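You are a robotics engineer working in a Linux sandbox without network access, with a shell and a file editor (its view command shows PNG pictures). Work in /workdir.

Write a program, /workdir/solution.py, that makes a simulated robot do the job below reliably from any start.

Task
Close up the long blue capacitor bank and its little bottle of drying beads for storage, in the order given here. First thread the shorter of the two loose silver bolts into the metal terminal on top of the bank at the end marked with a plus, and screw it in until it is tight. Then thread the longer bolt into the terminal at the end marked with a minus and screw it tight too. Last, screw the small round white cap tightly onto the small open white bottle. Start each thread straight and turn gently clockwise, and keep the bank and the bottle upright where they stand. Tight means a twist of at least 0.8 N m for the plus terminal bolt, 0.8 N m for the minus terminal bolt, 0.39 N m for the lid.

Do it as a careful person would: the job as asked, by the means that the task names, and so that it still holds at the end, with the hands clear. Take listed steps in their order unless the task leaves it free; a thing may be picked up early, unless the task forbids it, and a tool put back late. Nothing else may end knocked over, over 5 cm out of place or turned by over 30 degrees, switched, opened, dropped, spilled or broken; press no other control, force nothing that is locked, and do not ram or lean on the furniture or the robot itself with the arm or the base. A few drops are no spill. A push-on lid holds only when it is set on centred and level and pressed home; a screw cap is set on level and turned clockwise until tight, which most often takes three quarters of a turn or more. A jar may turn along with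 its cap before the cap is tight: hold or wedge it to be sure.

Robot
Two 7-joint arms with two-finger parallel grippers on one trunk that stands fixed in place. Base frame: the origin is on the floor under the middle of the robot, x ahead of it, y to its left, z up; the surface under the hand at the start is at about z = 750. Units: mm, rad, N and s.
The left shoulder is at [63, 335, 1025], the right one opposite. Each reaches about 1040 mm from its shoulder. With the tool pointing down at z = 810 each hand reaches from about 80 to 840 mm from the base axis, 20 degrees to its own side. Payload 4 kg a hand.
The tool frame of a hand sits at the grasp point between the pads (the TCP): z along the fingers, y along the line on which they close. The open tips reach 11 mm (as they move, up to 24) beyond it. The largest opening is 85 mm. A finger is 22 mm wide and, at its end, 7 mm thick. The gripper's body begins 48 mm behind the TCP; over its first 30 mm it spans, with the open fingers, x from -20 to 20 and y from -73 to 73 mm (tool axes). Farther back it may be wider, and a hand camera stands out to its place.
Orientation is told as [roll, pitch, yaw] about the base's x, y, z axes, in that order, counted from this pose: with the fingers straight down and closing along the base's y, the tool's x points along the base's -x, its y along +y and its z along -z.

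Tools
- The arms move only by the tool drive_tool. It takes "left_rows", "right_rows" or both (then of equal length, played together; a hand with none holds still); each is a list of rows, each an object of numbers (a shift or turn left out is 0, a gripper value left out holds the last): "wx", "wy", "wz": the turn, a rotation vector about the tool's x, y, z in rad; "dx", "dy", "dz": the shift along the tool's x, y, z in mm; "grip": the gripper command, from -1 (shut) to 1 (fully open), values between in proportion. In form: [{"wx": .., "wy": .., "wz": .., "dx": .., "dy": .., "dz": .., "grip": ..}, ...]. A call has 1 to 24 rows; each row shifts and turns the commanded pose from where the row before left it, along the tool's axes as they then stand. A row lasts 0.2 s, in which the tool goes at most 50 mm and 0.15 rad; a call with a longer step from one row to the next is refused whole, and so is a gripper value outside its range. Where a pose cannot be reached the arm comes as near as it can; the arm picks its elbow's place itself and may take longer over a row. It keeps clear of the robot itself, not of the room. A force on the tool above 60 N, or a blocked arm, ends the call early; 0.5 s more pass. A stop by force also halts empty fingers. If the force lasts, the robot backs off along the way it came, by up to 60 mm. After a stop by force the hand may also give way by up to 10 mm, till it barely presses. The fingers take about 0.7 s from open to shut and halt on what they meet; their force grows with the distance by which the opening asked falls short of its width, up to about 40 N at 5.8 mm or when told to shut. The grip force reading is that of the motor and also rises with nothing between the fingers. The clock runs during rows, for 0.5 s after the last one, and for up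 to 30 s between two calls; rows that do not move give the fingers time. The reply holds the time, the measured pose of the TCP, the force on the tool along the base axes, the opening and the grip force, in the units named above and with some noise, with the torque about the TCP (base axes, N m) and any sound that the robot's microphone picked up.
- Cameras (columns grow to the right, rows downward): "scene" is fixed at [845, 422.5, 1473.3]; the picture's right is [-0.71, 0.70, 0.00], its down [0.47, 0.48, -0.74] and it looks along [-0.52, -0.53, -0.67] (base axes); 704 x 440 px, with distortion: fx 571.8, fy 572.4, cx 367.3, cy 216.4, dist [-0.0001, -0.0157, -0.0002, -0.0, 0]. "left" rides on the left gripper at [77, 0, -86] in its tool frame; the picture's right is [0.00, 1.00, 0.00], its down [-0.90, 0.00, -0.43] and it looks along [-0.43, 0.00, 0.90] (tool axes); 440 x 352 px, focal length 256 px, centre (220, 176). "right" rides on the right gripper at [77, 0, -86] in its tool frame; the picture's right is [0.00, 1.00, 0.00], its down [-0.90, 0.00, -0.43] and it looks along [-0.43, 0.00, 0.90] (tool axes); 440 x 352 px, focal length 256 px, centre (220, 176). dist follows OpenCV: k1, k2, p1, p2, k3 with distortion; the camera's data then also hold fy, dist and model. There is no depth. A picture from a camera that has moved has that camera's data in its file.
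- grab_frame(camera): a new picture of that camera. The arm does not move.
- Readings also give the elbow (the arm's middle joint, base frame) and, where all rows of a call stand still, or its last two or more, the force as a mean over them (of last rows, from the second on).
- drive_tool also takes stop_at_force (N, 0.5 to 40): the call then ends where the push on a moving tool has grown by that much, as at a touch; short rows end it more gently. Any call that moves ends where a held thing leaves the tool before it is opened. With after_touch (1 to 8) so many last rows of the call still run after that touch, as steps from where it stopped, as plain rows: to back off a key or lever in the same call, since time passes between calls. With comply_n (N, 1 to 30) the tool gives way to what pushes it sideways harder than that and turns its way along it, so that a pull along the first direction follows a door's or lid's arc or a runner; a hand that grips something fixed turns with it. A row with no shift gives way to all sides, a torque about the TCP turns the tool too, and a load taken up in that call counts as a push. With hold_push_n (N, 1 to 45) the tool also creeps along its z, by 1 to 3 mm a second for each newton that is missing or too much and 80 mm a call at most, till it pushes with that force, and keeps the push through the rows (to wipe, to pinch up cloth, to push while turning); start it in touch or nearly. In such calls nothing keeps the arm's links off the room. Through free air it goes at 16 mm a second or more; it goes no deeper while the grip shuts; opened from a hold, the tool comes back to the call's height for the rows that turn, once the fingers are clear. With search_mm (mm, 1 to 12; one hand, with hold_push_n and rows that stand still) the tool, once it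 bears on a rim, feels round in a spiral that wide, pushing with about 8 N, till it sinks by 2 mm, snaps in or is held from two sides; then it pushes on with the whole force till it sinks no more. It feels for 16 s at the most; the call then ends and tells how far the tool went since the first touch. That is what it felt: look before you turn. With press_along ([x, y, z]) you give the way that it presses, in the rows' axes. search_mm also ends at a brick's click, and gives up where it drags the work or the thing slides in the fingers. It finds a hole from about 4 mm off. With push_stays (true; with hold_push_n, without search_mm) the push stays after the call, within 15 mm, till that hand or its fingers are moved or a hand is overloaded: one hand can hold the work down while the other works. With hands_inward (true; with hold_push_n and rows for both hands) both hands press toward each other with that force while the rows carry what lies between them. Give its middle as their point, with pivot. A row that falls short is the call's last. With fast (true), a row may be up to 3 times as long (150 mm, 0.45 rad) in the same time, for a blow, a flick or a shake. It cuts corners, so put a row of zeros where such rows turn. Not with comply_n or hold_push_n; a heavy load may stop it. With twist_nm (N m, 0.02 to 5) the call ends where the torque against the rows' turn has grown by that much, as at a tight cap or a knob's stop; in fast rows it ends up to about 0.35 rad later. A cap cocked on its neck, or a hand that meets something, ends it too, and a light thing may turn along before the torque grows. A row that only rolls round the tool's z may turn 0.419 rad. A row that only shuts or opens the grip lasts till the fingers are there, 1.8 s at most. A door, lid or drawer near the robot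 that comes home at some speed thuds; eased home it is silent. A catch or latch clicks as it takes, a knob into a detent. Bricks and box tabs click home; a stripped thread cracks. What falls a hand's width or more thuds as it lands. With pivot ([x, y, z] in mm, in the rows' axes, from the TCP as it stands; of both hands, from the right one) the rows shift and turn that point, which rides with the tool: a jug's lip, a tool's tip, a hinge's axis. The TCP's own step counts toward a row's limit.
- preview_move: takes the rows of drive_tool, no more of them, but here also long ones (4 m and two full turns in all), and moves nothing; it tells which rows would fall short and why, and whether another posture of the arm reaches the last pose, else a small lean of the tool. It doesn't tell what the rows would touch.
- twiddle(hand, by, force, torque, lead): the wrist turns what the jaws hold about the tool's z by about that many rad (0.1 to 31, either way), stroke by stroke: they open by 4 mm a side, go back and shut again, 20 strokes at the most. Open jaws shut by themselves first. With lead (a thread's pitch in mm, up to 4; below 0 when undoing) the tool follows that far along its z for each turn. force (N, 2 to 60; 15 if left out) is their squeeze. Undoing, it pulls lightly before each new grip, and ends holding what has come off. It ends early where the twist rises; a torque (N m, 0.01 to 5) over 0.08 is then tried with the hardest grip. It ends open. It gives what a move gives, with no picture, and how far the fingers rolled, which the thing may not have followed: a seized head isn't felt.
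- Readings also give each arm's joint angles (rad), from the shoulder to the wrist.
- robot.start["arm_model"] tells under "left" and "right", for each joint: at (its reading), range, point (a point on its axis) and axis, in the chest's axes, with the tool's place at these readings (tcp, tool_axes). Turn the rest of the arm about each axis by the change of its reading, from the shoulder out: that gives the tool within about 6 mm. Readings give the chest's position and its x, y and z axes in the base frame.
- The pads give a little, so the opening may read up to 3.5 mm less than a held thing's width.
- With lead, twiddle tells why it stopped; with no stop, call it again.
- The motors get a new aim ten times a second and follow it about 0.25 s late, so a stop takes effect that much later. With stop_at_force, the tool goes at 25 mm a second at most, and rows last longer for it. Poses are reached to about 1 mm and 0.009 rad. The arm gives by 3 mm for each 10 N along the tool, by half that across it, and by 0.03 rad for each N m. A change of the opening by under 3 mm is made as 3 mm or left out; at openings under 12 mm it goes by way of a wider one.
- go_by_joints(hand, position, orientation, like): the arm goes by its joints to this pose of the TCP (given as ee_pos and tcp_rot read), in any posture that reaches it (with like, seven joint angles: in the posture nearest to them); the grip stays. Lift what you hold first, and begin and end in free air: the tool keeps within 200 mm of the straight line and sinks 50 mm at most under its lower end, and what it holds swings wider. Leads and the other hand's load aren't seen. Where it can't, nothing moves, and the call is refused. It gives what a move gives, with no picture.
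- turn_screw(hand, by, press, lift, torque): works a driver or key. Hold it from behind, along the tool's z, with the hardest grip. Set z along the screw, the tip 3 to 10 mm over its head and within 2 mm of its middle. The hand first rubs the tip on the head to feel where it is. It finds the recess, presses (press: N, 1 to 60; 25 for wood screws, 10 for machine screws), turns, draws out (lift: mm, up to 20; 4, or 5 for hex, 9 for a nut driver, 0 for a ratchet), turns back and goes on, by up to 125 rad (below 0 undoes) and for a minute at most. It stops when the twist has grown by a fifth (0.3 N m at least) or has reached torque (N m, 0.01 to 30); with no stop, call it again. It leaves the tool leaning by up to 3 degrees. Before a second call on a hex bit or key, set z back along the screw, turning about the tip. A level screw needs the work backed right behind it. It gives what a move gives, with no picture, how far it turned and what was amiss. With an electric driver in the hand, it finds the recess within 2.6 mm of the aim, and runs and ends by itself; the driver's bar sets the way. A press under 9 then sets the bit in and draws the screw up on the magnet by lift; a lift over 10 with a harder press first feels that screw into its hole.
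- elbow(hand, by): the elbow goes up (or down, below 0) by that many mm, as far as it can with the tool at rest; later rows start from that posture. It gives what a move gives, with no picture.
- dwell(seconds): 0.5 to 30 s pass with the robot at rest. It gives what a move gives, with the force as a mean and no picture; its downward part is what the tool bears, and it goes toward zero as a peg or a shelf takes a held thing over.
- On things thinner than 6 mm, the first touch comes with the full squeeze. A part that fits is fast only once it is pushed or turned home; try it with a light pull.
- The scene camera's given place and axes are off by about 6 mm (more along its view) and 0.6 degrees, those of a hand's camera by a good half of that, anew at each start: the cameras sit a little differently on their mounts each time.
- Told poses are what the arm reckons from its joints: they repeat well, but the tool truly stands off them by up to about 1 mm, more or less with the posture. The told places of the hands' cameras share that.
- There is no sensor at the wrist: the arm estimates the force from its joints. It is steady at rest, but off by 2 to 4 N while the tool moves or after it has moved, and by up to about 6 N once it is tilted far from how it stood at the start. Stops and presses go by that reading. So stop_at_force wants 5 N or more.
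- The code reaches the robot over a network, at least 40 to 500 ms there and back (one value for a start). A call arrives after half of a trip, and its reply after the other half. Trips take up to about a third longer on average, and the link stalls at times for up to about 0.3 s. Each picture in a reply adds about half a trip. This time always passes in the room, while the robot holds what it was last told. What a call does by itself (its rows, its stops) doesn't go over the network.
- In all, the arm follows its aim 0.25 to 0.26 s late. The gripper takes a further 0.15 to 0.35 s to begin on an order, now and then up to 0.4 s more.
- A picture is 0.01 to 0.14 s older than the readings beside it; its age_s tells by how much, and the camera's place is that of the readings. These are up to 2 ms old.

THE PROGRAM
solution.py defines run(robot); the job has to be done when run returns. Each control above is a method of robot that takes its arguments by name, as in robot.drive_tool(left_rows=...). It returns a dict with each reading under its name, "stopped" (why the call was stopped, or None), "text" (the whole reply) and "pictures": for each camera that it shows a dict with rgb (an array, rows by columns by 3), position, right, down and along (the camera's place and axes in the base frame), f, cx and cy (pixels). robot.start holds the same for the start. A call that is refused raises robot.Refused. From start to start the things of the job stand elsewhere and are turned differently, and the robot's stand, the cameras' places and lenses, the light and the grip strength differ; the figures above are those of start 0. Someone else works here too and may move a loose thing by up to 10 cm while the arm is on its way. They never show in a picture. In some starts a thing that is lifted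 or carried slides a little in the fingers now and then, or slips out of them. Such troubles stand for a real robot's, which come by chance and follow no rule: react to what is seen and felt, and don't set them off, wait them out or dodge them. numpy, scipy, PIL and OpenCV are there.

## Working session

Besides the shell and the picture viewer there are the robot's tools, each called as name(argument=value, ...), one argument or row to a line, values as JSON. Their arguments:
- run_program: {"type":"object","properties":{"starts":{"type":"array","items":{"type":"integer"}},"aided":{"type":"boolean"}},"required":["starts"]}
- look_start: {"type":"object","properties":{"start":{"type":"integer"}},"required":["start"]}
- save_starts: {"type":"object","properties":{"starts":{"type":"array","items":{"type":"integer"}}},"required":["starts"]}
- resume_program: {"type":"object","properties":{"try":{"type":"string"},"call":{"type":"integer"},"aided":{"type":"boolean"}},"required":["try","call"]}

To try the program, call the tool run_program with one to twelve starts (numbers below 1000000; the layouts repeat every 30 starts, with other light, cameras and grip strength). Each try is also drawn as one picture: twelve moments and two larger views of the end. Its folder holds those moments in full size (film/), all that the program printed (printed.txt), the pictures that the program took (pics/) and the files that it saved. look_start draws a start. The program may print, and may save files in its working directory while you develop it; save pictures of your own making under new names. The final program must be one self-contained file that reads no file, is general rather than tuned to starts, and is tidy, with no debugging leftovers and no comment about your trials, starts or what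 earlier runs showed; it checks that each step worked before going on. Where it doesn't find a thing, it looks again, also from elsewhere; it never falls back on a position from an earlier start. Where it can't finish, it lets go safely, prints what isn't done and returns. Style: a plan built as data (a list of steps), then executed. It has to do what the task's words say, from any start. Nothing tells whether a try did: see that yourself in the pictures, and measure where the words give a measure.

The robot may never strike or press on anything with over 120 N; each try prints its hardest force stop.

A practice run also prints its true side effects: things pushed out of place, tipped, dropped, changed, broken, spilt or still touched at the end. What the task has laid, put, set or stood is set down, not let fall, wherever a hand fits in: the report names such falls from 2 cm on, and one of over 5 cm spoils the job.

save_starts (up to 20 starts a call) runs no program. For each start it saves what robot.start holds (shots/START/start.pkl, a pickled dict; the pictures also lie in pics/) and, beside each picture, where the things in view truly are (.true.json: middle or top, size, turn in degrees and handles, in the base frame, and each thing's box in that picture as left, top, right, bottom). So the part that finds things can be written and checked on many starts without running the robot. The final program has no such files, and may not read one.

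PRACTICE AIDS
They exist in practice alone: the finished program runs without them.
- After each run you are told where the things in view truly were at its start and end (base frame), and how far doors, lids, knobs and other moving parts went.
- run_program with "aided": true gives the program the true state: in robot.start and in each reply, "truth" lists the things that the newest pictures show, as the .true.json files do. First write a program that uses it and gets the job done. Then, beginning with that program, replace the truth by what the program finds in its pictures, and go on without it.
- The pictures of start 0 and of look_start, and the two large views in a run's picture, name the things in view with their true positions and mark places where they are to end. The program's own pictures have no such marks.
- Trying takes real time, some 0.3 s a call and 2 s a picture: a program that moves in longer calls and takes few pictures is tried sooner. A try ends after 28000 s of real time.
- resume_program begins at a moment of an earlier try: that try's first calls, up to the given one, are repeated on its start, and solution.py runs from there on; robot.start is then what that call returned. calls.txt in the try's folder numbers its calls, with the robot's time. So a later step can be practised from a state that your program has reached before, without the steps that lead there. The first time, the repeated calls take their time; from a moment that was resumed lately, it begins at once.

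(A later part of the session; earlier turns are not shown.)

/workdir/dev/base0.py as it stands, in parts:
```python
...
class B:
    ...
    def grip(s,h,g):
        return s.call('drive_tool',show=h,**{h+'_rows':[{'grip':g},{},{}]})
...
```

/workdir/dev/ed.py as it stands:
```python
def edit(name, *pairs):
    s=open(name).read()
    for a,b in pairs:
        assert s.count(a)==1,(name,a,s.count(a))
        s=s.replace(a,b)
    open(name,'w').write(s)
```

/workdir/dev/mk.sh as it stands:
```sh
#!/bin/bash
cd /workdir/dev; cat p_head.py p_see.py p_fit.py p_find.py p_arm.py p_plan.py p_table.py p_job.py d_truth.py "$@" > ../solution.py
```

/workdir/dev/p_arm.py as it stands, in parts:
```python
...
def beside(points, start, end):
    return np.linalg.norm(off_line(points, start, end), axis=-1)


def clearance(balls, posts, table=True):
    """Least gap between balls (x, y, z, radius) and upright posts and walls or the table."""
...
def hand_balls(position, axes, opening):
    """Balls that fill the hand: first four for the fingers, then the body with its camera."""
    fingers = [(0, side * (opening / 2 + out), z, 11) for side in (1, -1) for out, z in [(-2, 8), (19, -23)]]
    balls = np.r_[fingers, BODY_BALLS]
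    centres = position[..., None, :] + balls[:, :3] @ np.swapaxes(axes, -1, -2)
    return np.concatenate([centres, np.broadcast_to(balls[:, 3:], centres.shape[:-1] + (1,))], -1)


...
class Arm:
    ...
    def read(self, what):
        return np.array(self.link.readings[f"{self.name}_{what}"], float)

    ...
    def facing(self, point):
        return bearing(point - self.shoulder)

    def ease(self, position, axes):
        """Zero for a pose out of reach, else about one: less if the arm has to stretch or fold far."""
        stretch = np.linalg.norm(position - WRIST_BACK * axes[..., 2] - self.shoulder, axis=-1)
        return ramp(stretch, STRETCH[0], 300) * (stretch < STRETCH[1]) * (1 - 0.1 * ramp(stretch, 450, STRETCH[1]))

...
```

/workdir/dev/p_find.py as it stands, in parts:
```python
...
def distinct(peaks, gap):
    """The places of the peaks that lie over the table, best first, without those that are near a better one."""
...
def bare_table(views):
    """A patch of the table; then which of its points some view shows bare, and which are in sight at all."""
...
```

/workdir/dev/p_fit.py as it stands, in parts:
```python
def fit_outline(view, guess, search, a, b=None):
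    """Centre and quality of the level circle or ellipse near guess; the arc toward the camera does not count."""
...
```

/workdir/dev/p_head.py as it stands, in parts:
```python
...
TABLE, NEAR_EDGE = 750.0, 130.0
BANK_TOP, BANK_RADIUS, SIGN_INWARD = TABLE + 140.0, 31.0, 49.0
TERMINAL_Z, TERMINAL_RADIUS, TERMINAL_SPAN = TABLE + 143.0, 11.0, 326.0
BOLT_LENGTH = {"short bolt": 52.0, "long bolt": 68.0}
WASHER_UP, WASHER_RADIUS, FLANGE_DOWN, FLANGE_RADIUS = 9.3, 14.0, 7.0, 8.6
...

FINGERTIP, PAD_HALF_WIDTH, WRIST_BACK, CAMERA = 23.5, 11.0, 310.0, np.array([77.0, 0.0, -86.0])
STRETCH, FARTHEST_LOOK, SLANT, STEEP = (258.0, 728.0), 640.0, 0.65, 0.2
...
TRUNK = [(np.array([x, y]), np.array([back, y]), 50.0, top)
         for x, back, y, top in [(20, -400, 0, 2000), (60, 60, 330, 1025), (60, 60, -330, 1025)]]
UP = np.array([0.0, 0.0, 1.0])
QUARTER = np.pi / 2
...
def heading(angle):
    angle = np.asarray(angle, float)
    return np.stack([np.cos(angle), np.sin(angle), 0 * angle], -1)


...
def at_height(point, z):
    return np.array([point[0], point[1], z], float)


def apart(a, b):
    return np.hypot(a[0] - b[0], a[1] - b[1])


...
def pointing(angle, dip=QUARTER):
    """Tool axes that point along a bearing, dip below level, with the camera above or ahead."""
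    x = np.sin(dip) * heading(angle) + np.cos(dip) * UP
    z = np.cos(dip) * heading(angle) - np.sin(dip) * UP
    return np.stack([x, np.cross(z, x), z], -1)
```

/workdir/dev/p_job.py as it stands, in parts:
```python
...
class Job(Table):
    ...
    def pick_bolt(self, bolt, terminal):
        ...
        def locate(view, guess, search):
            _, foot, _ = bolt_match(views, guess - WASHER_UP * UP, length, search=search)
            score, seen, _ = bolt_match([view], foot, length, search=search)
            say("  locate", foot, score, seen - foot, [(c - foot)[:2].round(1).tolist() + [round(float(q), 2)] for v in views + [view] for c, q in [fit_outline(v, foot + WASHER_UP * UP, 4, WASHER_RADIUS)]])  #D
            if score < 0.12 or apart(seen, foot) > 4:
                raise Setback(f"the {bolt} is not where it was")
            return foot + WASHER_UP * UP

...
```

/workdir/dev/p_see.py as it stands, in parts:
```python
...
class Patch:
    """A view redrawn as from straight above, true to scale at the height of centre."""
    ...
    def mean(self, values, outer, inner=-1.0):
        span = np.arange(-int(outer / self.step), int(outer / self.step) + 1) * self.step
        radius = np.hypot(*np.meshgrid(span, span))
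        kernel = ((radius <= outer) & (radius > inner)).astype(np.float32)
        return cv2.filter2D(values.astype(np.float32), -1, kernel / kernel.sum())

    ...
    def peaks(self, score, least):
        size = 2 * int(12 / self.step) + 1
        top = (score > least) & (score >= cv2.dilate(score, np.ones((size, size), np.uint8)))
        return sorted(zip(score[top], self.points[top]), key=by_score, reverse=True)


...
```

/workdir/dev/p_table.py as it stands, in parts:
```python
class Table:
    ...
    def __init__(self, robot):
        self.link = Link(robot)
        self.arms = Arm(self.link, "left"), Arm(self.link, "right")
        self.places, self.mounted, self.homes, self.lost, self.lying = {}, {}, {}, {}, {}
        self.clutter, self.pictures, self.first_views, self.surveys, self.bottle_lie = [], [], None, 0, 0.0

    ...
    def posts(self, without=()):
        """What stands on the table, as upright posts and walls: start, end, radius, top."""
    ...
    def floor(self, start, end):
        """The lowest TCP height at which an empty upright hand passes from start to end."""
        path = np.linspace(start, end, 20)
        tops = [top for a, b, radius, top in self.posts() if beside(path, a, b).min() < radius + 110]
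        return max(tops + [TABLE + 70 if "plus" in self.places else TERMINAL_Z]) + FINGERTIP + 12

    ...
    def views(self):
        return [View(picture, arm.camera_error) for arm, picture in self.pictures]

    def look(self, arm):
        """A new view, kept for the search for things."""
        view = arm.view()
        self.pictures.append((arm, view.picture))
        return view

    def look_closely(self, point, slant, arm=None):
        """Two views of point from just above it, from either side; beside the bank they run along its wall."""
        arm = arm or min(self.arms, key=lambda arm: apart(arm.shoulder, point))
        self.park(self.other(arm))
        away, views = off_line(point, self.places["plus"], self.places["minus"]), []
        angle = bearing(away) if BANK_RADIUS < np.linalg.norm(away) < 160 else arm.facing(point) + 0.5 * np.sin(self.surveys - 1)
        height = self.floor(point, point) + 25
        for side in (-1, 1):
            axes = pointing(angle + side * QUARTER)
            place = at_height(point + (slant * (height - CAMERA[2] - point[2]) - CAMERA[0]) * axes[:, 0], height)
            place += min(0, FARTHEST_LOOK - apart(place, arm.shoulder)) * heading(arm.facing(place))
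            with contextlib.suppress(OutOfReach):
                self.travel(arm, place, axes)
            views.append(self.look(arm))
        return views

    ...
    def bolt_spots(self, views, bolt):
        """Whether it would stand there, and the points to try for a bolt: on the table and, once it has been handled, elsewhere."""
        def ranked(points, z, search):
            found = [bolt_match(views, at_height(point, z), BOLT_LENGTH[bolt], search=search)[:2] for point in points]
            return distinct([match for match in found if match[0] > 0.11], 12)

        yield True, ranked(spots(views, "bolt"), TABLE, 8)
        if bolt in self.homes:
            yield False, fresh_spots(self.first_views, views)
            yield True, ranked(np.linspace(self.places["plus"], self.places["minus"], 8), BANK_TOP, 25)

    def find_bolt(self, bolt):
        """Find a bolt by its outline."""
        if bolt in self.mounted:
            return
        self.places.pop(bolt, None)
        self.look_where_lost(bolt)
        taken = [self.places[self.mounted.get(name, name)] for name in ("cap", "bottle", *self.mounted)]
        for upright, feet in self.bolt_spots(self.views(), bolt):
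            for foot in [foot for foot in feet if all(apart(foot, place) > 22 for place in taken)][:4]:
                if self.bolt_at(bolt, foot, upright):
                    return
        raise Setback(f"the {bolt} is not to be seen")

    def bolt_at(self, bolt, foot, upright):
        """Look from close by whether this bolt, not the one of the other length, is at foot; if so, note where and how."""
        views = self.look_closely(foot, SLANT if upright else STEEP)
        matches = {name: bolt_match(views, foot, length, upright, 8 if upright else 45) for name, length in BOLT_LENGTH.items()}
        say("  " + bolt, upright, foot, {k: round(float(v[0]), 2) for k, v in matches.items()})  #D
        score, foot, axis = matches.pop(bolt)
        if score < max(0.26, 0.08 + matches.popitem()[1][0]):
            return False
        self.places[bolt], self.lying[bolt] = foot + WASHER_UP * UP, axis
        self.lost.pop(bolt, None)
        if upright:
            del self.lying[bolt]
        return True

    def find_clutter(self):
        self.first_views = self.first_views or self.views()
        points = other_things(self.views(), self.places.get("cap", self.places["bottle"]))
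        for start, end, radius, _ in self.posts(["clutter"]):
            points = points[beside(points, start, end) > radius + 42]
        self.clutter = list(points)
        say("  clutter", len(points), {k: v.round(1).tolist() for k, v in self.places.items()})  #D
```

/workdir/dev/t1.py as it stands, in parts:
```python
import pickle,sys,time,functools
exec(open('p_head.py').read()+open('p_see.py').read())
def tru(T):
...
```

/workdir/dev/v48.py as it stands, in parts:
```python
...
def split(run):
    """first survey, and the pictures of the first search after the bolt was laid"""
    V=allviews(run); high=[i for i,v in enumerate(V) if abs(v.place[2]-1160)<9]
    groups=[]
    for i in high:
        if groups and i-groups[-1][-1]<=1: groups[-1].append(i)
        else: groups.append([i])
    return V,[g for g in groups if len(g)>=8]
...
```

```bash
cd /workdir/dev; cat p_see.py p_fit.py p_find.py
```

```text
class View:
    """A hand camera's picture; error is that camera's mounting error in its own axes."""

    def __init__(self, picture, error=np.zeros(6)):
        self.picture = picture
        self.rgb = np.asarray(picture["rgb"], np.float32)
        axes = rigid([picture["right"], picture["down"], picture["along"]])
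        self.place = np.array(picture["position"], float) + error[:3] @ axes
        self.axes = turn(error[3:]) @ axes
        self.focal, self.middle = picture["f"], np.array([picture["cx"], picture["cy"]])

    def project(self, points):
        local = (points - self.place) @ self.axes.T
        return local[..., :2] / np.maximum(local[..., 2:], 1.0) * self.focal + self.middle

    def on_plane(self, pixel, z):
        return self.behind(self.place + np.append((pixel - self.middle) / self.focal, 1.0) @ self.axes, z)

    def behind(self, points, z):
        """Where the lines of sight through points meet the level z."""
        rays = points - self.place
        return self.place + rays * (z - self.place[2]) / rays[..., 2:]

    def sees(self, points, margin=2):
        pixels = self.project(points)
        return ((pixels > margin) & (pixels < np.array(self.rgb.shape[1::-1]) - 1 - margin)).all(-1)

    def colours(self, points):
        pixels = self.project(points).astype(np.float32)
        found = cv2.remap(self.rgb, pixels, None, cv2.INTER_CUBIC, borderMode=cv2.BORDER_REPLICATE)
        return found.clip(0, 255)

    def pixel_size(self, point):
        return np.linalg.norm(point - self.place) / self.focal


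class Patch:
    """A view redrawn as from straight above, true to scale at the height of centre."""

    def __init__(self, view, centre, half, step):
        self.step = step
        span = np.arange(-round(half / step), round(half / step) + 1) * step
        self.points = np.dstack([*np.meshgrid(span, span), np.zeros((len(span),) * 2)]) + centre
        self.rgb, self.seen = view.colours(self.points), view.sees(self.points)
        self.grey = self.rgb.mean(-1) + 4
        self.pixel = max(view.pixel_size(at_height(view.place, centre[2])), 0.8)
        tone = cv2.GaussianBlur(np.sqrt(self.rgb + 4), (0, 0), max(0.6 * self.pixel / step, 0.7))
        down, right = np.gradient(tone, step / self.pixel, axis=(0, 1))
        slope = right + 1j * down
        power, direction = (abs(slope) ** 2).sum(-1), (slope ** 2).sum(-1) * self.seen
        strongest = cv2.dilate(power, np.ones((2 * round(self.pixel / step) + 1,) * 2))
        self.edges, self.grain, self.busy = direction / (strongest + 0.04), direction / (power + 0.01), power / (power + 0.15)

    def follows(self, a, b, angle):
        t = np.linspace(0, 2 * np.pi, 256, endpoint=False)
        rim = (a * np.cos(t) + 1j * b * np.sin(t)) * np.exp(1j * angle) / self.step
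        normal = np.exp(2j * (angle + np.arctan2(a * np.sin(t), b * np.cos(t))))
        half = int(a / self.step) + 1
        kernel = np.zeros((2 * half + 1,) * 2, np.complex64)
        np.add.at(kernel, (np.rint(rim.imag).astype(int) + half, np.rint(rim.real).astype(int) + half), normal / len(t))
        return sum(cv2.filter2D(part(self.edges).astype(np.float32), -1, part(kernel).copy()) for part in (np.real, np.imag))

    def outline(self, a, b=None, angle=0.0):
        """How well an edge follows an ellipse about each point, and none runs just outside it."""
        b, gap = b or a, 2.5 * self.pixel
        return self.follows(a, b, angle) - 0.7 * self.follows(a + gap, b + gap, angle).clip(0)

    def mean(self, values, outer, inner=-1.0):
        span = np.arange(-int(outer / self.step), int(outer / self.step) + 1) * self.step
        radius = np.hypot(*np.meshgrid(span, span))
        kernel = ((radius <= outer) & (radius > inner)).astype(np.float32)
        return cv2.filter2D(values.astype(np.float32), -1, kernel / kernel.sum())

    def roughness(self, outer, inner=-1.0):
        mean = self.mean(self.grey, outer, inner)
        return np.sqrt(np.maximum(self.mean(self.grey ** 2, outer, inner) / mean ** 2 - 1, 0))

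    def blue(self):
        return self.rgb[..., 2] > 1.25 * self.rgb[..., :2].max(-1) + 4

    def plain(self):
        return self.rgb.min(-1) + 12 > 0.45 * self.rgb.max(-1)

    def peaks(self, score, least):
        size = 2 * int(12 / self.step) + 1
        top = (score > least) & (score >= cv2.dilate(score, np.ones((size, size), np.uint8)))
        return sorted(zip(score[top], self.points[top]), key=by_score, reverse=True)


def on_table(patch):
    return ramp(patch.mean(patch.plain() & (patch.grey > 0.3 * np.median(patch.grey)), 27, 18), 0.5, 0.8)


def terminal_score(layer, z=TERMINAL_Z, radius=TERMINAL_RADIUS):
    patch = layer(z)
    blue = patch.blue()
    return (patch.outline(radius) * ramp(patch.mean(blue, radius + 15, radius + 3), 0.1, 0.35)
            * ramp(patch.mean(blue, 9), 0.7, 0.3))


def bolt_score(layer):
    foot, flanges = layer(TABLE + WASHER_UP), []
    for length in BOLT_LENGTH.values():
        head = layer(TABLE + length - 6)
        flanges.append(cv2.dilate(head.outline(FLANGE_RADIUS), np.ones((3, 3))).clip(0)
                       * ramp(head.roughness(8), 0.03, 0.08) * ramp(head.mean(head.plain(), 8), 0.5, 0.8))
    return np.sqrt(foot.outline(WASHER_RADIUS).clip(0) * np.max(flanges, 0)) * on_table(foot)


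def cap_score(layer, z=TABLE + CAP_HEIGHT):
    patch = layer(z)
    lighter = patch.mean(patch.grey, 12) / patch.mean(patch.grey, 21, 17)
    return (patch.outline(CAP_RADIUS) * ramp(patch.roughness(11), 0.13, 0.07) * on_table(patch)
            * patch.mean(patch.plain(), 12) * ramp(lighter, 0.85, 1.0))


def mouth_score(layer):
    patch = layer(MOUTH_Z)
    oval = np.max([patch.outline(*MOUTH_AXES, angle) for angle in np.arange(8) * np.pi / 8], 0)
    darker = patch.mean(patch.grey, 5) / patch.mean(patch.grey, 15, 11.5)
    return (oval * ramp(darker, 0.6, 0.35) * ramp(patch.roughness(16, 12), 0.45, 0.25)
            * ramp(patch.mean(patch.plain(), 16, 11), 0.6, 0.9))


KINDS = {
    "terminal": (terminal_score, TERMINAL_Z),
    "washer": (lambda layer: terminal_score(layer, SEAT_Z + 2, WASHER_RADIUS), SEAT_Z + 2),
    "bolt": (bolt_score, TABLE + WASHER_UP),
    "cap": (cap_score, TABLE + CAP_HEIGHT),
    "bottle": (mouth_score, MOUTH_Z),
    "capped bottle": (lambda layer: cap_score(layer, CAPPED_Z), CAPPED_Z),
}

def fit_outline(view, guess, search, a, b=None):
    """Centre and quality of the level circle or ellipse near guess; the arc toward the camera does not count."""
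    patch = Patch(view, guess, search + a + 6, 0.4)
    near = np.linalg.norm(patch.points - guess, axis=-1) <= search
    angles = np.arange(12) * np.pi / 12 if b else [0.0]
    scores = np.array([patch.outline(a, b, angle) * near for angle in angles])
    best = np.unravel_index(scores.argmax(), scores.shape)
    centre, angle, grown = patch.points[best[1:]].copy(), angles[best[0]], 0.0
    t = np.linspace(0, 2 * np.pi, 120, endpoint=False)
    for reach in (1.8, 1.2):
        rim = np.c_[a * np.cos(t), (b or a) * np.sin(t), 0 * t] @ turn(angle * UP).T
        normal = heading(angle + np.arctan2(a * np.sin(t), (b or a) * np.cos(t)))
        offsets = grown + np.linspace(-reach, reach, 41) * patch.pixel
        profile = view.colours(centre + rim[:, None] + normal[:, None] * offsets[:, None])
        slope = np.linalg.norm(np.gradient(cv2.GaussianBlur(profile, (0, 0), 3, sigmaY=1), axis=1), axis=-1)
        edge = slope.argmax(1)
        hidden = normal @ (view.place - centre) > 0.12 * (view.place[2] - centre[2]) + 0.25 * apart(view.place, centre)
        used = (edge > 3) & (edge < 37) & ~hidden
        if used.sum() < 20:
            return centre, 0.0
        model = np.c_[normal[:, :2], np.ones(len(t)), np.cross(rim, normal)[:, 2]][used]
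        prior = np.array([0.0, 0.0, 1.0, 1.0])
        fit = least_squares(lambda x: np.r_[model @ x - offsets[edge[used]], prior * x],
                            np.zeros(4), loss="cauchy", f_scale=0.2 * patch.pixel)
        centre[:2] += fit.x[:2]
        grown, angle = fit.x[2], angle + fit.x[3]
    agreeing = (abs(fit.fun[:-4]) < 0.35 * patch.pixel).sum() / (~hidden).sum()
    return centre, agreeing * ramp(scores.max(), 0.1, 0.25)


def sight(view, what, guess, search, *half_axes):
    """Centre of a round or oval thing that should be near guess."""
    centre, quality = fit_outline(view, guess, search, *half_axes)
    say("  sight", what, centre, "off", (centre - guess)[:2], quality)  #D
    if quality < 0.3:
        raise Setback(f"the {what} is not where it was")
    return centre


def mount_error(views, centres):
    """The camera's mounting error from several sightings of one point, and the misfit left."""
    pixels = [view.project(centre) for view, centre in zip(views, centres)]

    def misfit(x):
        seen = [View(view.picture, x[:6]).on_plane(pixel, centres[0][2])[:2] for view, pixel in zip(views, pixels)]
        return np.r_[np.ravel(seen - x[6:]), x[:3] / 25, x[3:6] / 0.05]

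    fit = least_squares(misfit, np.r_[np.zeros(6), centres[0][:2]], loss="soft_l1", f_scale=0.3, x_scale="jac")
    return fit.x[:6], at_height(fit.x[6:], centres[0][2]), abs(fit.fun[:-6]).max()


def score_map(view, kind, centre, half, step):
    score, height = KINDS[kind]
    layer = functools.lru_cache(None)(lambda z: Patch(view, at_height(centre, z), half, step))
    return layer(height), score(layer)


def support(views, kind, point):
    """How much the better two of the three steepest views of point show such a thing there."""
    views = sorted((view for view in views if view.sees(point, 10)), key=lambda view: apart(view.place, point) / (view.place - point)[2])
    scores = [0.0, 0.0]
    for view in views[:3]:
        patch, score = score_map(view, kind, point, 45, 1.0)
        scores.append(score[np.linalg.norm(patch.points - point, axis=-1) < 7].max())
    return np.mean(sorted(scores)[-2:])


def distinct(peaks, gap):
    """The places of the peaks that lie over the table, best first, without those that are near a better one."""
    places = []
    for _, place in sorted(peaks, key=by_score, reverse=True):
        if place[0] > NEAR_EDGE and all(apart(place, other) > gap for other in places):
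            places.append(place)
    return places


def spots(views, kind):
    """Places where some view shows what may be such a thing."""
    maps = (score_map(view, kind, view.on_plane(view.middle, TABLE), 380, 1.25) for view in views)
    return distinct([peak for patch, score in maps for peak in patch.peaks(score, 0.12)[:4]], 12)


def candidates(views, kind):
    """Support and place of each spot, best first."""
    return sorted(((support(views, kind, place), place) for place in spots(views, kind)), key=by_score, reverse=True)


def bolt_shape(axis, length):
    """Rim points of a bolt's shank, washer, nut, flange and head, from its middle; axis runs from tip to head."""
    across, t = unit(np.cross(axis, [0.3, 0.1, 1.0])), np.arange(24)[:, None] * np.pi / 12
    rim = np.cos(t) * across + np.sin(t) * np.cross(axis, across)
    sizes = [(0, length - 7, 4), (WASHER_UP - 1.6, WASHER_UP, WASHER_RADIUS), (10, 18, 7),
             (length - 8, length - 6, FLANGE_RADIUS), (length - 6, length - 0.5, 7)]
    return np.array([np.r_[low * axis + radius * rim, high * axis + radius * rim] for low, high, radius in sizes]) - length / 2 * axis


def bolt_postures(length, upright):
    """Height of a bolt's middle over what it rests on, and its possible axes: on its tip, or lying on washer and flange."""
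    if upright:
        return length / 2, [UP]
    slope = np.arctan2(WASHER_RADIUS - FLANGE_RADIUS, length - FLANGE_DOWN - WASHER_UP)
    axes = np.cos(slope) * heading(np.arange(120) * np.pi / 60) - np.sin(slope) * UP
    return FLANGE_RADIUS + (length / 2 - FLANGE_DOWN) * np.sin(slope), axes


def correlate(image, kernel):
    return cv2.matchTemplate(np.asarray(image, np.float32), np.asarray(kernel, np.float32), cv2.TM_CCORR)


def silhouette_match(view, middle, shapes, search):
    """For each shape and each level shift of it: how well edges follow its outline, and how much of it is in sight."""
    flats = (view.behind(middle + shapes, middle[2]) - middle)[..., :2]
    half, found = int(abs(flats).max()) + 9, []
    patch = Patch(view, middle, half + search, 1.0)
    bank = cv2.morphologyEx(patch.blue().astype(np.uint8), cv2.MORPH_OPEN, np.ones((5, 5)))
    free = (1 - cv2.dilate(bank, np.ones((7, 7))) * (middle[2] < BANK_TOP)) * patch.seen
    for flat in flats:
        mask = np.zeros((4 * half + 2,) * 2, np.uint8)
        for corners in np.rint((flat + half + 0.25) * 32).astype(np.int32):
            cv2.fillConvexPoly(mask, cv2.convexHull(corners), 1, shift=4)
        mask = cv2.resize(mask.astype(np.float32), None, fx=0.5, fy=0.5, interpolation=cv2.INTER_AREA)
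        down, right = np.gradient(cv2.GaussianBlur(mask, (0, 0), 0.7))
        rim = np.hypot(down, right)
        outline = (right + 1j * down) ** 2 / (rim + 1e-6) / rim.sum()
        band = abs(cv2.distanceTransform((mask < 0.5).astype(np.uint8), cv2.DIST_L2, 3) - 2.5 * patch.pixel - 3) < 2
        edges = cv2.dilate(sum(correlate(part(patch.grain) * free, part(outline)) for part in (np.real, np.imag)), np.ones((3, 3)))
        found.append((edges - 0.5 * correlate(patch.busy * free, band / band.sum()), correlate(free, rim / rim.sum())))
    return np.swapaxes(found, 0, 1)


def shape_match(views, foot, height, shapes, search):
    """How much the views show one of the shapes at a height over a point near foot; then that point, and which shape."""
    middle, total, weights = foot + height * UP, np.zeros((len(shapes),) + (2 * search + 1,) * 2), 0.3
    for view in views:
        if view.sees(middle, 20) and apart(view.place, middle) < 1.5 * (view.place[2] - foot[2]):
            match, in_sight = silhouette_match(view, middle, shapes, search)
            weight = in_sight * min(1.0, 1.2 / view.pixel_size(middle)) ** 2
            total, weights = total + weight * match, weights + weight * in_sight
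    score = total / weights
    best, y, x = np.unravel_index(score.argmax(), score.shape)
    rows, columns = np.indices(score.shape[1:]) - search
    crest = ramp(score[best], score.max() - 0.1, score.max()) * (np.hypot(rows + search - y, columns + search - x) < 4)
    return score.max(), foot + [np.average(columns, weights=crest), np.average(rows, weights=crest), 0], best


def bolt_match(views, foot, length, upright=True, search=8):
    """How much the views show a bolt of that length near foot; then the point under its middle, and its axis."""
    height, axes = bolt_postures(length, upright)
    score, foot, best = shape_match(views, foot, height, np.array([bolt_shape(axis, length) for axis in axes]), search)
    return score, foot, axes[best]


def bottle_match(views, place, capped):
    """How much the views show the bottle near place; then its mouth, and the bearing of its long axis."""
    angles, rim = np.arange(20) * np.pi / 20, heading(np.arange(24) * np.pi / 12)
    neck = (CAP_RADIUS, CAP_RADIUS) if capped else NECK_AXES
    parts = [[(0, BOTTLE_AXES), (45, BOTTLE_AXES), (56, (16.0, 13.5))], [(56, neck), (60, neck), (70 if capped else 64, neck)]]
    shape = np.array([np.vstack([rim * [*half_axes, 0] + (z - 32) * UP for z, half_axes in part]) for part in parts])
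    score, foot, best = shape_match(views, at_height(place, TABLE), 32, np.array([shape @ turn(angle * UP).T for angle in angles]), 8)
    return score, at_height(foot, MOUTH_Z), angles[best]


def bolt_swing(view, flange, span, forward):
    """The turn by which a bolt that is held at its flange has left the upright, told by the near rim of its washer."""
    ahead, aside = np.mgrid[-60:61, -25:26].reshape(2, -1, 1) * 0.008
    swings, washer = ahead * np.cross(forward, UP) + aside * forward, flange - span * UP
    rim = (WASHER_RADIUS * heading(bearing(forward) + np.linspace(-1.5, 1.5, 31)) - span * UP) @ np.swapaxes(turn(swings), 1, 2)
    patch = Patch(view, washer, 60, 0.4)
    flat = (view.behind(flange + rim, washer[2]) - patch.points[0, 0]) / patch.step
    cells = np.rint(flat).astype(int).clip(0, len(patch.points) - 1)
    normal = 1j * np.gradient(flat[..., 0] + 1j * flat[..., 1], axis=1)
    match = (patch.edges[cells[..., 1], cells[..., 0]] * (abs(normal) / normal) ** 2).real.mean(1)
    return swings[(match - 0.15 * np.linalg.norm(swings, axis=1)).argmax()]


def cross_bar(views, terminal, other):
    """How dark the cross bar of the sign beside a terminal is, as a share of its long bar."""
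    along = unit(at_height(other - terminal, 0))
    span = np.arange(-24, 25) * 0.5
    grid = at_height(terminal, BANK_TOP) + (SIGN_INWARD + span[None, :, None]) * along + span[:, None, None] * np.cross(UP, along)
    bar = np.zeros((23, 23))
    for columns in (slice(1, 8), slice(15, 22)):
        bar[10:13, columns], bar[5:8, columns], bar[15:18, columns] = -2, 1, 1
    sums = np.zeros(2)
    for view in views:
        tone = np.log(view.colours(grid)[..., 2] + 10)
        tone = np.minimum(tone, np.median(tone) + 0.1)
        long_bar, cross = correlate(tone, bar), correlate(tone, bar.T)
        best = (long_bar + 0.5 * cross.clip(0)).argmax()
        sums += cross.flat[best], long_bar.flat[best]
    return sums[0] / max(sums[1], 4.0)


def bare_table(views):
    """A patch of the table; then which of its points some view shows bare, and which are in sight at all."""
    free = seen = np.zeros((609, 609), np.uint8)
    for view in views:
        patch = Patch(view, np.array([560.0, 0.0, TABLE]), 760, 2.5)
        near = patch.seen & (np.linalg.norm(patch.points - view.place, axis=-1) < 620)
        calm = near & (patch.mean(patch.busy, 5) < 0.25) & patch.plain()
        if calm.sum() > 100:
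            shade = np.log((cv2.blur(patch.rgb, (3, 3)) + 8) / (np.median(patch.rgb[calm], 0) + 8))
            alike = calm & (abs(shade - shade[..., 1:2]).max(-1) < 0.22) & (shade[..., 1] > -0.9)
            free = free | cv2.morphologyEx(alike.astype(np.uint8), cv2.MORPH_OPEN, np.ones((7, 7)))
            seen = seen | near
    return patch, free, seen


def fresh_spots(old_views, views):
    """Points of the table that were bare and are no longer; those with bare table all round come first."""
    (patch, free, seen), was_free = bare_table(views), bare_table(old_views)[1]
    score = patch.mean(was_free & seen & (1 - free), 20) * (0.3 + patch.mean(free, 58, 44))
    return distinct(patch.peaks(score, 0.15), 40)


def other_things(views, bare):
    """Points of the table, 20 mm apart, that no view shows bare; the table is bare round the point bare."""
    patch, free, seen = bare_table(views)
    points, labels = patch.points, cv2.connectedComponents(free)[1]
    around = labels[(free > 0) & (np.linalg.norm(points - bare, axis=-1) < 100)]
    if not len(around):
        return np.zeros((0, 3))
    table, hull = (labels == np.bincount(around).argmax()).astype(np.uint8), np.zeros_like(free)
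    cv2.fillConvexPoly(hull, cv2.convexHull(cv2.findNonZero(table)), 1)
    things = cv2.morphologyEx(cv2.erode(hull, np.ones((13, 13))) & seen & (1 - table), cv2.MORPH_OPEN, np.ones((9, 9)))
    return points[::8, ::8][(things - cv2.erode(things, np.ones((17, 17))))[::8, ::8] > 0]
```

```bash
cd /workdir/runs/052_start272; cat pics/060_left.json 2>/dev/null | head -c 600; ls pics | grep png | tr '\n' ' ' | cut -c1-900; cat /workdir/dev/common.py
```

```text
000_left.png 000_right.png 000_scene.png 006_left.png 009_left.png 011_left.png 014_left.png 016_left.png 021_right.png 024_right.png 026_right.png 029_right.png 031_right.png 036_left.png 039_left.png 041_left.png 044_left.png 046_left.png 048_left.png 054_right.png 056_right.png 058_right.png 061_right.png 063_right.png 065_right.png 068_right.png 070_right.png 075_left.png 078_left.png 081_left.png 083_left.png 087_left.png 089_left.png 094_right.png 096_right.png 101_left.png 103_left.png 108_left.png 113_left.png 115_left.png 118_left.png 120_left.png 122_left.png 128_right.png 130_right.png 132_right.png 134_right.png 136_right.png 141_left.png 143_left.png 147_left.png 149_left.png 154_right.png 156_right.png 161_left.png 163_left.png 167_left.png 172_left.png 184_left.png 186_left.png 189_left.png 191_left.png 193_left.png 197_right.png 199_right.png 201_right.png 203_right.png 2
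import pickle, json, glob, numpy as np, cv2
def load(s): return pickle.load(open(f'/workdir/shots/{s}/start.pkl','rb'))
def truth(s):
    T={}
    for c in ['scene','right','left']:
        for t in json.load(open(f'/workdir/shots/{s}/pics/000_{c}.true.json'))['things']:
            T.setdefault(t['name'],t)
    return T
```

```bash
cd /workdir/runs/052_start272; ls pics | grep png | tr '\n' ' ' | cut -c900-1300; python3 - <<'E'
import cv2,glob,numpy as np
fs=sorted(glob.glob('pics/*.png'))
names=[f.split('/')[1][:3] for f in fs]
i=names.index('205') if '205' in names else names.index('203')+1
sel=[fs[names.index('087')],fs[names.index('089')],fs[names.index('108')]]+fs[i+3:i+6]
print(sel)
ims=[cv2.imread(f) for f in sel]
cv2.imwrite('/tmp/m.png',np.vstack([np.hstack(ims[:3]),np.hstack(ims[3:])]))
E
cat pics/108_left.json
```

```text
206_right.png 210_left.png 213_left.png 216_left.png 218_left.png 221_left.png 226_left.png 230_right.png 232_right.png 238_left.png 242_left.png 246_left.png 248_left.png 250_left.png 252_left.png 254_left.png 259_right.png 261_right.png 263_right.png 265_right.png 267_right.png 272_left.png 274_left.png 277_left.png 279_left.png 284_right.png 286_right.png 290_left.png 292_left.png 294_left.png 2
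['pics/087_left.png', 'pics/089_left.png', 'pics/108_left.png', 'pics/216_left.png', 'pics/218_left.png', 'pics/221_left.png']
{"position": [440.5, -142.7, 980.9], "right": [-0.7825, -0.6226, -0.0016], "down": [-0.615, 0.7735, -0.1535], "along": [0.0968, -0.1191, -0.9882], "f": 256.3, "cx": 220.0, "cy": 176.0, "age_s": 0.086}
```

View /tmp/m.png

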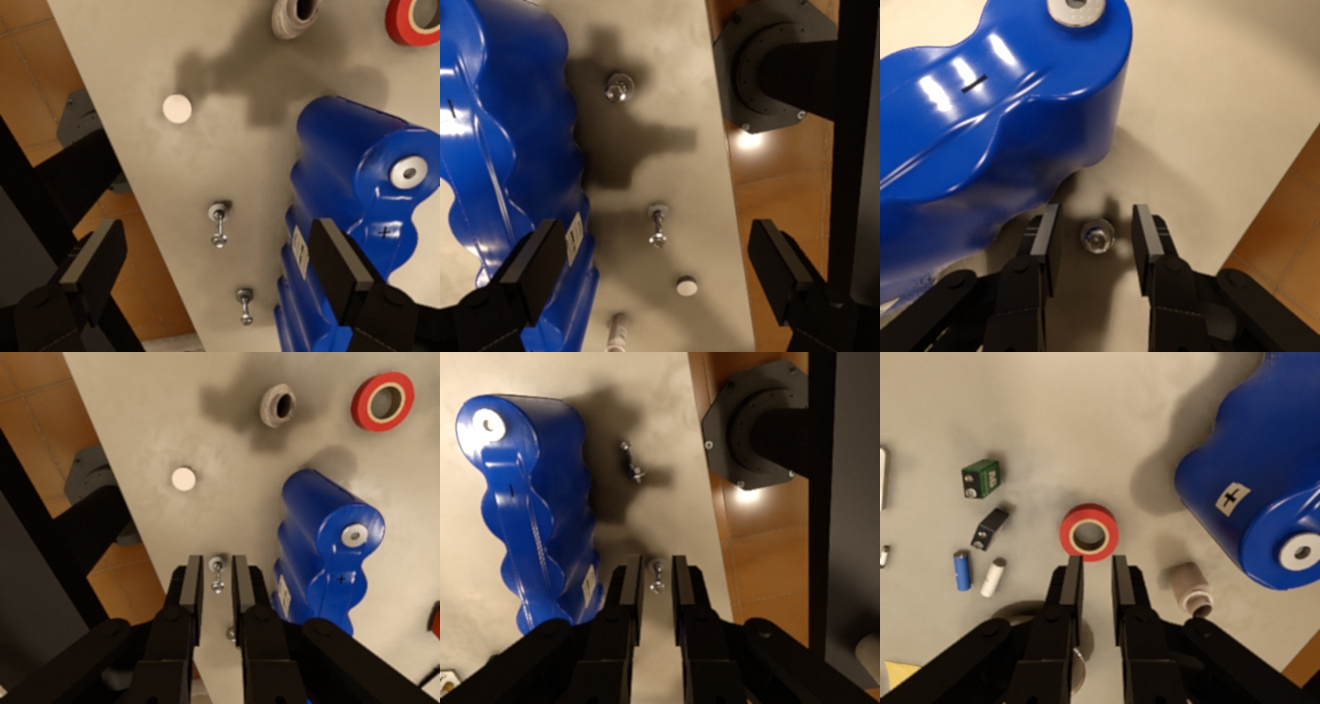

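```bash
cd /workdir/runs; python3 - <<'E'
import re,glob,collections
S=collections.defaultdict(list)
for d in sorted(glob.glob('0[3-5]*_start*')):
    try: L=open(d+'/log.txt').read()
    except: continue
    ev=[]
    for b in L.split('STEP'):
        h=b.split('\n')[0]
        if 'LAID' in b: continue
        if 'thread the' in h or 'set the cap' in h or ('stand the' in h and 'gripped' in b) or ('pick up' in h and ('slipped' in b or 'left the tool' in b)):
            k='c' if 'cap' in h else 'L' if 'stand' in h else 'b'
            if 'slipped' in b or 'left the tool' in b: ev.append(k+'X')
            else:
                m=re.search(r'(touch|cap) slid (\S+)',b); v=float(m[2]) if m else 0
                ev.append(k+(f'{v:.0f}' if abs(v)>1.5 else '.'))
    if ev: S[int(d.split('start')[1])].append(d[:3]+':'+' '.join(ev))
q=0
for n,v in sorted(S.items()):
    if re.search(r'[bcL][X\d-]',' '.join(v)): print(n,' | '.join(v)[:230])
    else: q+=1
print('quiet',q)
E
```

```text
192 042:b15 b11 c.
193 042:b. b-6
195 042:b. b-2 c.
197 042:b. b3 c.
215 042:b. b-3 c. c.
217 042:b. b-5 c. c.
232 048:b. | 049:b. b4
238 049:b. b. bX L. L. bX L. LX
247 050:b15 b. c.
253 050:b. b. c-2 c. c. c. c.
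260 050:b. b4 c.
264 050:b2 b2 c3
270 052:LX LX
272 052:bX
291 052:bX LX LX
quiet 38
```

```bash
cd /workdir/runs; grep -h -B1 -E "STEP.*(note what|find the short)" 04[789]*/log.txt 052*/log.txt | grep "bolt False" | awk '{print $1,$4,$5,$9,$12}' | tr '\n' ';' | cut -c1-2500; echo; grep -E "STEP.*stand the|  stand |set down|swing|SETBACK|truth (plus|minus)" 052_start27[59]/log.txt | grep -B12 "did not stay" | cut -c10-200 | head -40
```

```text
long [519.86, -254.14, 0.16, 0.23};long [317.17, -22.19, 0.11, 0.25};long [485.01, -392.0, 0.15, 0.22};short [325.24, -315.25, 0.34, 0.16};short [420.0, -317.5, 0.3, 0.14};short [417.5, -167.5, 0.38, 0.18};long [372.5, -210.0, 0.2, 0.35};short [482.5, -185.0, 0.3, 0.2};long [407.5, -255.0, 0.15, 0.26};short [377.5, -180.0, 0.37, 0.17};long [380.0, -85.0, 0.18, 0.43};long [495.0, 57.5, 0.23, 0.41};long [382.5, 32.5, 0.24, 0.4};long [410.0, -15.0, 0.26, 0.4};long [392.5, 15.0, 0.18, 0.39};short [417.5, -127.5, 0.27, 0.1};short [380.0, -62.5, 0.32, 0.17};long [292.5, -7.5, 0.23, 0.36};long [347.5, 15.0, 0.19, 0.35};short [292.5, -212.5, 0.31, 0.14};long [327.5, -100.0, 0.14, 0.29};long [337.5, 15.0, 0.14, 0.26};short [392.5, -250.0, 0.32, 0.17};long [295.0, -62.5, 0.16, 0.28};short [365.0, -150.0, 0.32, 0.15};short [355.0, -145.0, 0.28, 0.16};

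275/log.txt:STEP 1294.6 stand the short bolt up if it lies
275/log.txt:STEP 1294.6 stand the long bolt up if it lies
275/log.txt:  stand 0.0 left False [292.55, -12.47, 764.0] 126.0 [0.13, 0.3, -1.1, 1.63, 0.27, 1.38, -0.33] [0.11, 0.48, -1.1, 1.45, 0.43, 1.47, 0.88] -120.0
275/log.txt:      truth minus terminal bolt [279.0, 6.0, 787.0] -133.0 95
275/log.txt:      truth plus terminal bolt [513.0, 31.0, 911.0] -158.0 0
275/log.txt:      truth minus terminal bolt [340.0, 1.0, 1047.0] 161.0 96
275/log.txt:      truth plus terminal bolt [513.0, 31.0, 911.0] -158.0 0
275/log.txt:  set down [353.6, 20.9, 775.1] yaw [0.17, -0.17, 59.82] F [0.7, 0.9, 1.4] T [-0.13, 0.13, 0.0] 17.1 stopped in row 17 (l []
275/log.txt:      truth minus terminal bolt [341.0, 1.0, 761.0] 160.0 95
275/log.txt:      truth plus terminal bolt [513.0, 31.0, 911.0] -158.0 0
275/log.txt:      truth minus terminal bolt [341.0, 1.0, 761.0] 160.0 95
275/log.txt:      truth plus terminal bolt [513.0, 31.0, 911.0] -158.0 0
275/log.txt:SETBACK the long bolt did not stay as it was set down

279/log.txt:STEP 1280.7 stand the short bolt up if it lies
279/log.txt:STEP 1280.7 stand the long bolt up if it lies
279/log.txt:  stand 0.03 left False [334.47, -91.24, 764.0] -105.0 [0.93, 0.57, -0.26, 1.05, 0.14, 1.54, 0.68] [1.09, 0.26, 0.36, 1.52, -0.09, 1.38, -2.03] 75.0
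279/log.txt:      truth minus terminal bolt [328.0, -114.0, 786.0] 161.0 95
279/log.txt:      truth plus terminal bolt [523.0, -286.0, 911.0] 59.0 0
279/log.txt:      truth minus terminal bolt [336.0, 4.0, 1045.0] -19.0 95
279/log.txt:      truth plus terminal bolt [523.0, -286.0, 911.0] 59.0 0
279/log.txt:  set down [342.6, 26.0, 775.3] yaw [-0.11, -0.11, -105.08] F [0.8, -1.2, 0.5] T [0.13, 0.04, 0.13] 17.1 stopped in row 18 (l []
279/log.txt:      truth minus terminal bolt [336.0, 4.0, 761.0] -20.0 95
279/log.txt:      truth plus terminal bolt [523.0, -286.0, 911.0] 59.0 0
279/log.txt:      truth minus terminal bolt [336.0, 4.0, 761.0] -20.0 95
279/log.txt:      truth plus terminal bolt [523.0, -286.0, 911.0] 59.0 0
279/log.txt:SETBACK the long bolt did not stay as it was set down
```

```bash
cd /workdir/dev; mkdir -p bak6; cp p_*.py bak6/; python3 - <<'E'
from ed import edit
edit('p_table.py',
("self.clutter, self.pictures, self.first_views,","self.clutter, self.pictures, self.first_bare,"),
('''        """A new view, kept for the search for things."""
''','''        """A new view past wide open fingers, kept for the search for things."""
        if arm.opening < WIDEST - 5:
            arm.grip(WIDEST)
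'''),
('''    def look_closely(self, point, slant, arm=None):
        """Two views of point from just above it, from either side; beside the bank they run along its wall."""
''','''    def look_closely(self, point, slant, arm=None, low=False):
        """Two views of point from either side. Near the bank they run along its wall; low ones are taken from beside it."""
'''),
('''        height = self.floor(point, point) + 25
        for side in (-1, 1):
            axes = pointing(angle + side * QUARTER)
            place = at_height(point + (slant * (height - CAMERA[2] - point[2]) - CAMERA[0]) * axes[:, 0], height)
            place += min(0, FARTHEST_LOOK - apart(place, arm.shoulder)) * heading(arm.facing(place))
''','''        beside_wall = at_height(point + max(0, BANK_RADIUS + 100 - np.linalg.norm(away)) * heading(angle), TABLE + 130)
        for side in (-1, 1):
            axes = pointing(angle + side * QUARTER)
            for above in [beside_wall] * low + [at_height(point, self.floor(point, point) + 25)]:
                place = above + (slant * (above[2] - CAMERA[2] - point[2]) - CAMERA[0]) * axes[:, 0]
                place += min(0, FARTHEST_LOOK - apart(place, arm.shoulder)) * heading(arm.facing(place))
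                if arm.ease(place, axes) and clearance(hand_balls(place, axes, WIDEST), self.posts() + TRUNK) > 15:
                    break
'''),
('''            yield False, fresh_spots(self.first_views, views)
''','''            yield False, fresh_spots(self.first_bare, views, self.lost.get(bolt, self.homes[bolt]))
'''),
('''        taken = [self.places[self.mounted.get(name, name)] for name in ("cap", "bottle", *self.mounted)]
        for upright, feet in self.bolt_spots(self.views(), bolt):
            for foot in [foot for foot in feet if all(apart(foot, place) > 22 for place in taken)][:4]:
                if self.bolt_at(bolt, foot, upright):
                    return
''','''        for upright, feet in self.bolt_spots(self.views(), bolt):
            if any(self.bolt_at(bolt, foot, upright) for foot in itertools.islice(filter(self.vacant, feet), 4)):
                return
'''),
('''    def find_bolt(self, bolt):
''','''    def vacant(self, foot):
        """Whether a loose bolt may be at foot: not where something else is known to be."""
        if any(apart(foot, self.places[self.mounted.get(name, name)]) < 22 for name in ("cap", "bottle", *self.mounted)):
            return False
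        from_wall = beside(foot, self.places["plus"], self.places["minus"]) - BANK_RADIUS
        if from_wall < 40:
            return from_wall > -3 or foot[2] > TABLE
        return self.first_bare is None or self.first_bare[table_cells(foot, 15)].mean() > 0.6

    def find_bolt(self, bolt):
'''),
('''        views = self.look_closely(foot, SLANT if upright else STEEP)
''','''        views = self.look_closely(foot, SLANT) if upright else self.look_closely(foot, STEEP, low=True)
'''),
('''        if score < max(0.26, 0.08 + matches.popitem()[1][0]):
''','''        least, lead = (0.26, 0.08) if self.first_bare is None else (0.2, 0.03)
        if score < max(least, lead + matches.popitem()[1][0]) or not self.vacant(foot):
'''),
('''        self.first_views = self.first_views or self.views()
''','''        if self.first_bare is None:
            self.first_bare = np.any([bare_table(self.views())[1], *(table_cells(self.places[bolt], 50) for bolt in BOLT_LENGTH)], 0)
'''))
edit('p_find.py',
('''    free = seen = np.zeros((609, 609), np.uint8)
    for view in views:
        patch = Patch(view, np.array([560.0, 0.0, TABLE]), 760, 2.5)
''','''    free = seen = np.zeros((len(MAP_SPAN),) * 2, np.uint8)
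    for view in views:
        patch = Patch(view, MAP_MIDDLE, MAP_SPAN[-1], MAP_SPAN[1] - MAP_SPAN[0])
'''),
('''def fresh_spots(old_views, views):
    """Points of the table that were bare and are no longer; those with bare table all round come first."""
    (patch, free, seen), was_free = bare_table(views), bare_table(old_views)[1]
    score = patch.mean(was_free & seen & (1 - free), 20) * (0.3 + patch.mean(free, 58, 44))
    return distinct(patch.peaks(score, 0.15), 40)
''','''def table_cells(point, radius):
    """Which points of that patch lie near point."""
    x, y, _ = MAP_MIDDLE - point
    return np.hypot(*np.meshgrid(MAP_SPAN + x, MAP_SPAN + y)) < radius


def fresh_spots(was_free, views, near):
    """Points of the table that were bare and are no longer; first those with bare table all round and close to near."""
    patch, free, seen = bare_table(views)
    score = patch.mean(was_free & seen & (1 - free), 20) * (0.3 + patch.mean(free, 58, 44))
    return distinct([(height / (200 + apart(place, near)), place) for height, place in patch.peaks(score, 0.15)], 40)
'''))
edit('p_head.py',
("FINGERTIP, PAD_HALF_WIDTH, WRIST_BACK, CAMERA = 23.5, 11.0, 310.0,","WIDEST, FINGERTIP, PAD_HALF_WIDTH, WRIST_BACK, CAMERA = 85.0, 23.5, 11.0, 310.0,"),
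("BANK_TOP, BANK_RADIUS,","MAP_MIDDLE, MAP_SPAN = np.array([560.0, 0.0, TABLE]), np.arange(-304, 305) * 2.5\nBANK_TOP, BANK_RADIUS,"))
edit('p_job.py',
('''            if score < 0.12 or apart(seen, foot) > 4:
''','''            washer, quality = fit_outline(view, foot + WASHER_UP * UP, search, WASHER_RADIUS)
            if not (score > 0.12 and apart(seen, foot) < 4 or quality > 0.55 and apart(washer, foot) < 2):
'''))
E
grep -n "itertools" p_*.py | cut -c1-120; grep -n "lost" p_*.py | cut -c1-170
```

```text
p_head.py:6:import itertools
p_table.py:198:            if any(self.bolt_at(bolt, foot, upright) for foot in itertools.islice(filter(self.vacant, fee
p_job.py:446:                self.lost[arm.load.name] = arm.position
p_table.py:9:        self.places, self.mounted, self.homes, self.lost, self.lying = {}, {}, {}, {}, {}
p_table.py:23:            unseen = max(BOLT_LENGTH.get(name, 0.0) for name in ["bank", *self.lost])
p_table.py:102:            self.lost.pop("cap", None)
p_table.py:164:    def look_where_lost(self, name):
p_table.py:166:        if name in self.lost:
p_table.py:169:                self.look_closely(at_height(self.lost[name], TABLE) + side * across, SLANT)
p_table.py:179:            yield False, fresh_spots(self.first_bare, views, self.lost.get(bolt, self.homes[bolt]))
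p_table.py:196:        self.look_where_lost(bolt)
p_table.py:212:        self.lost.pop(bolt, None)
```

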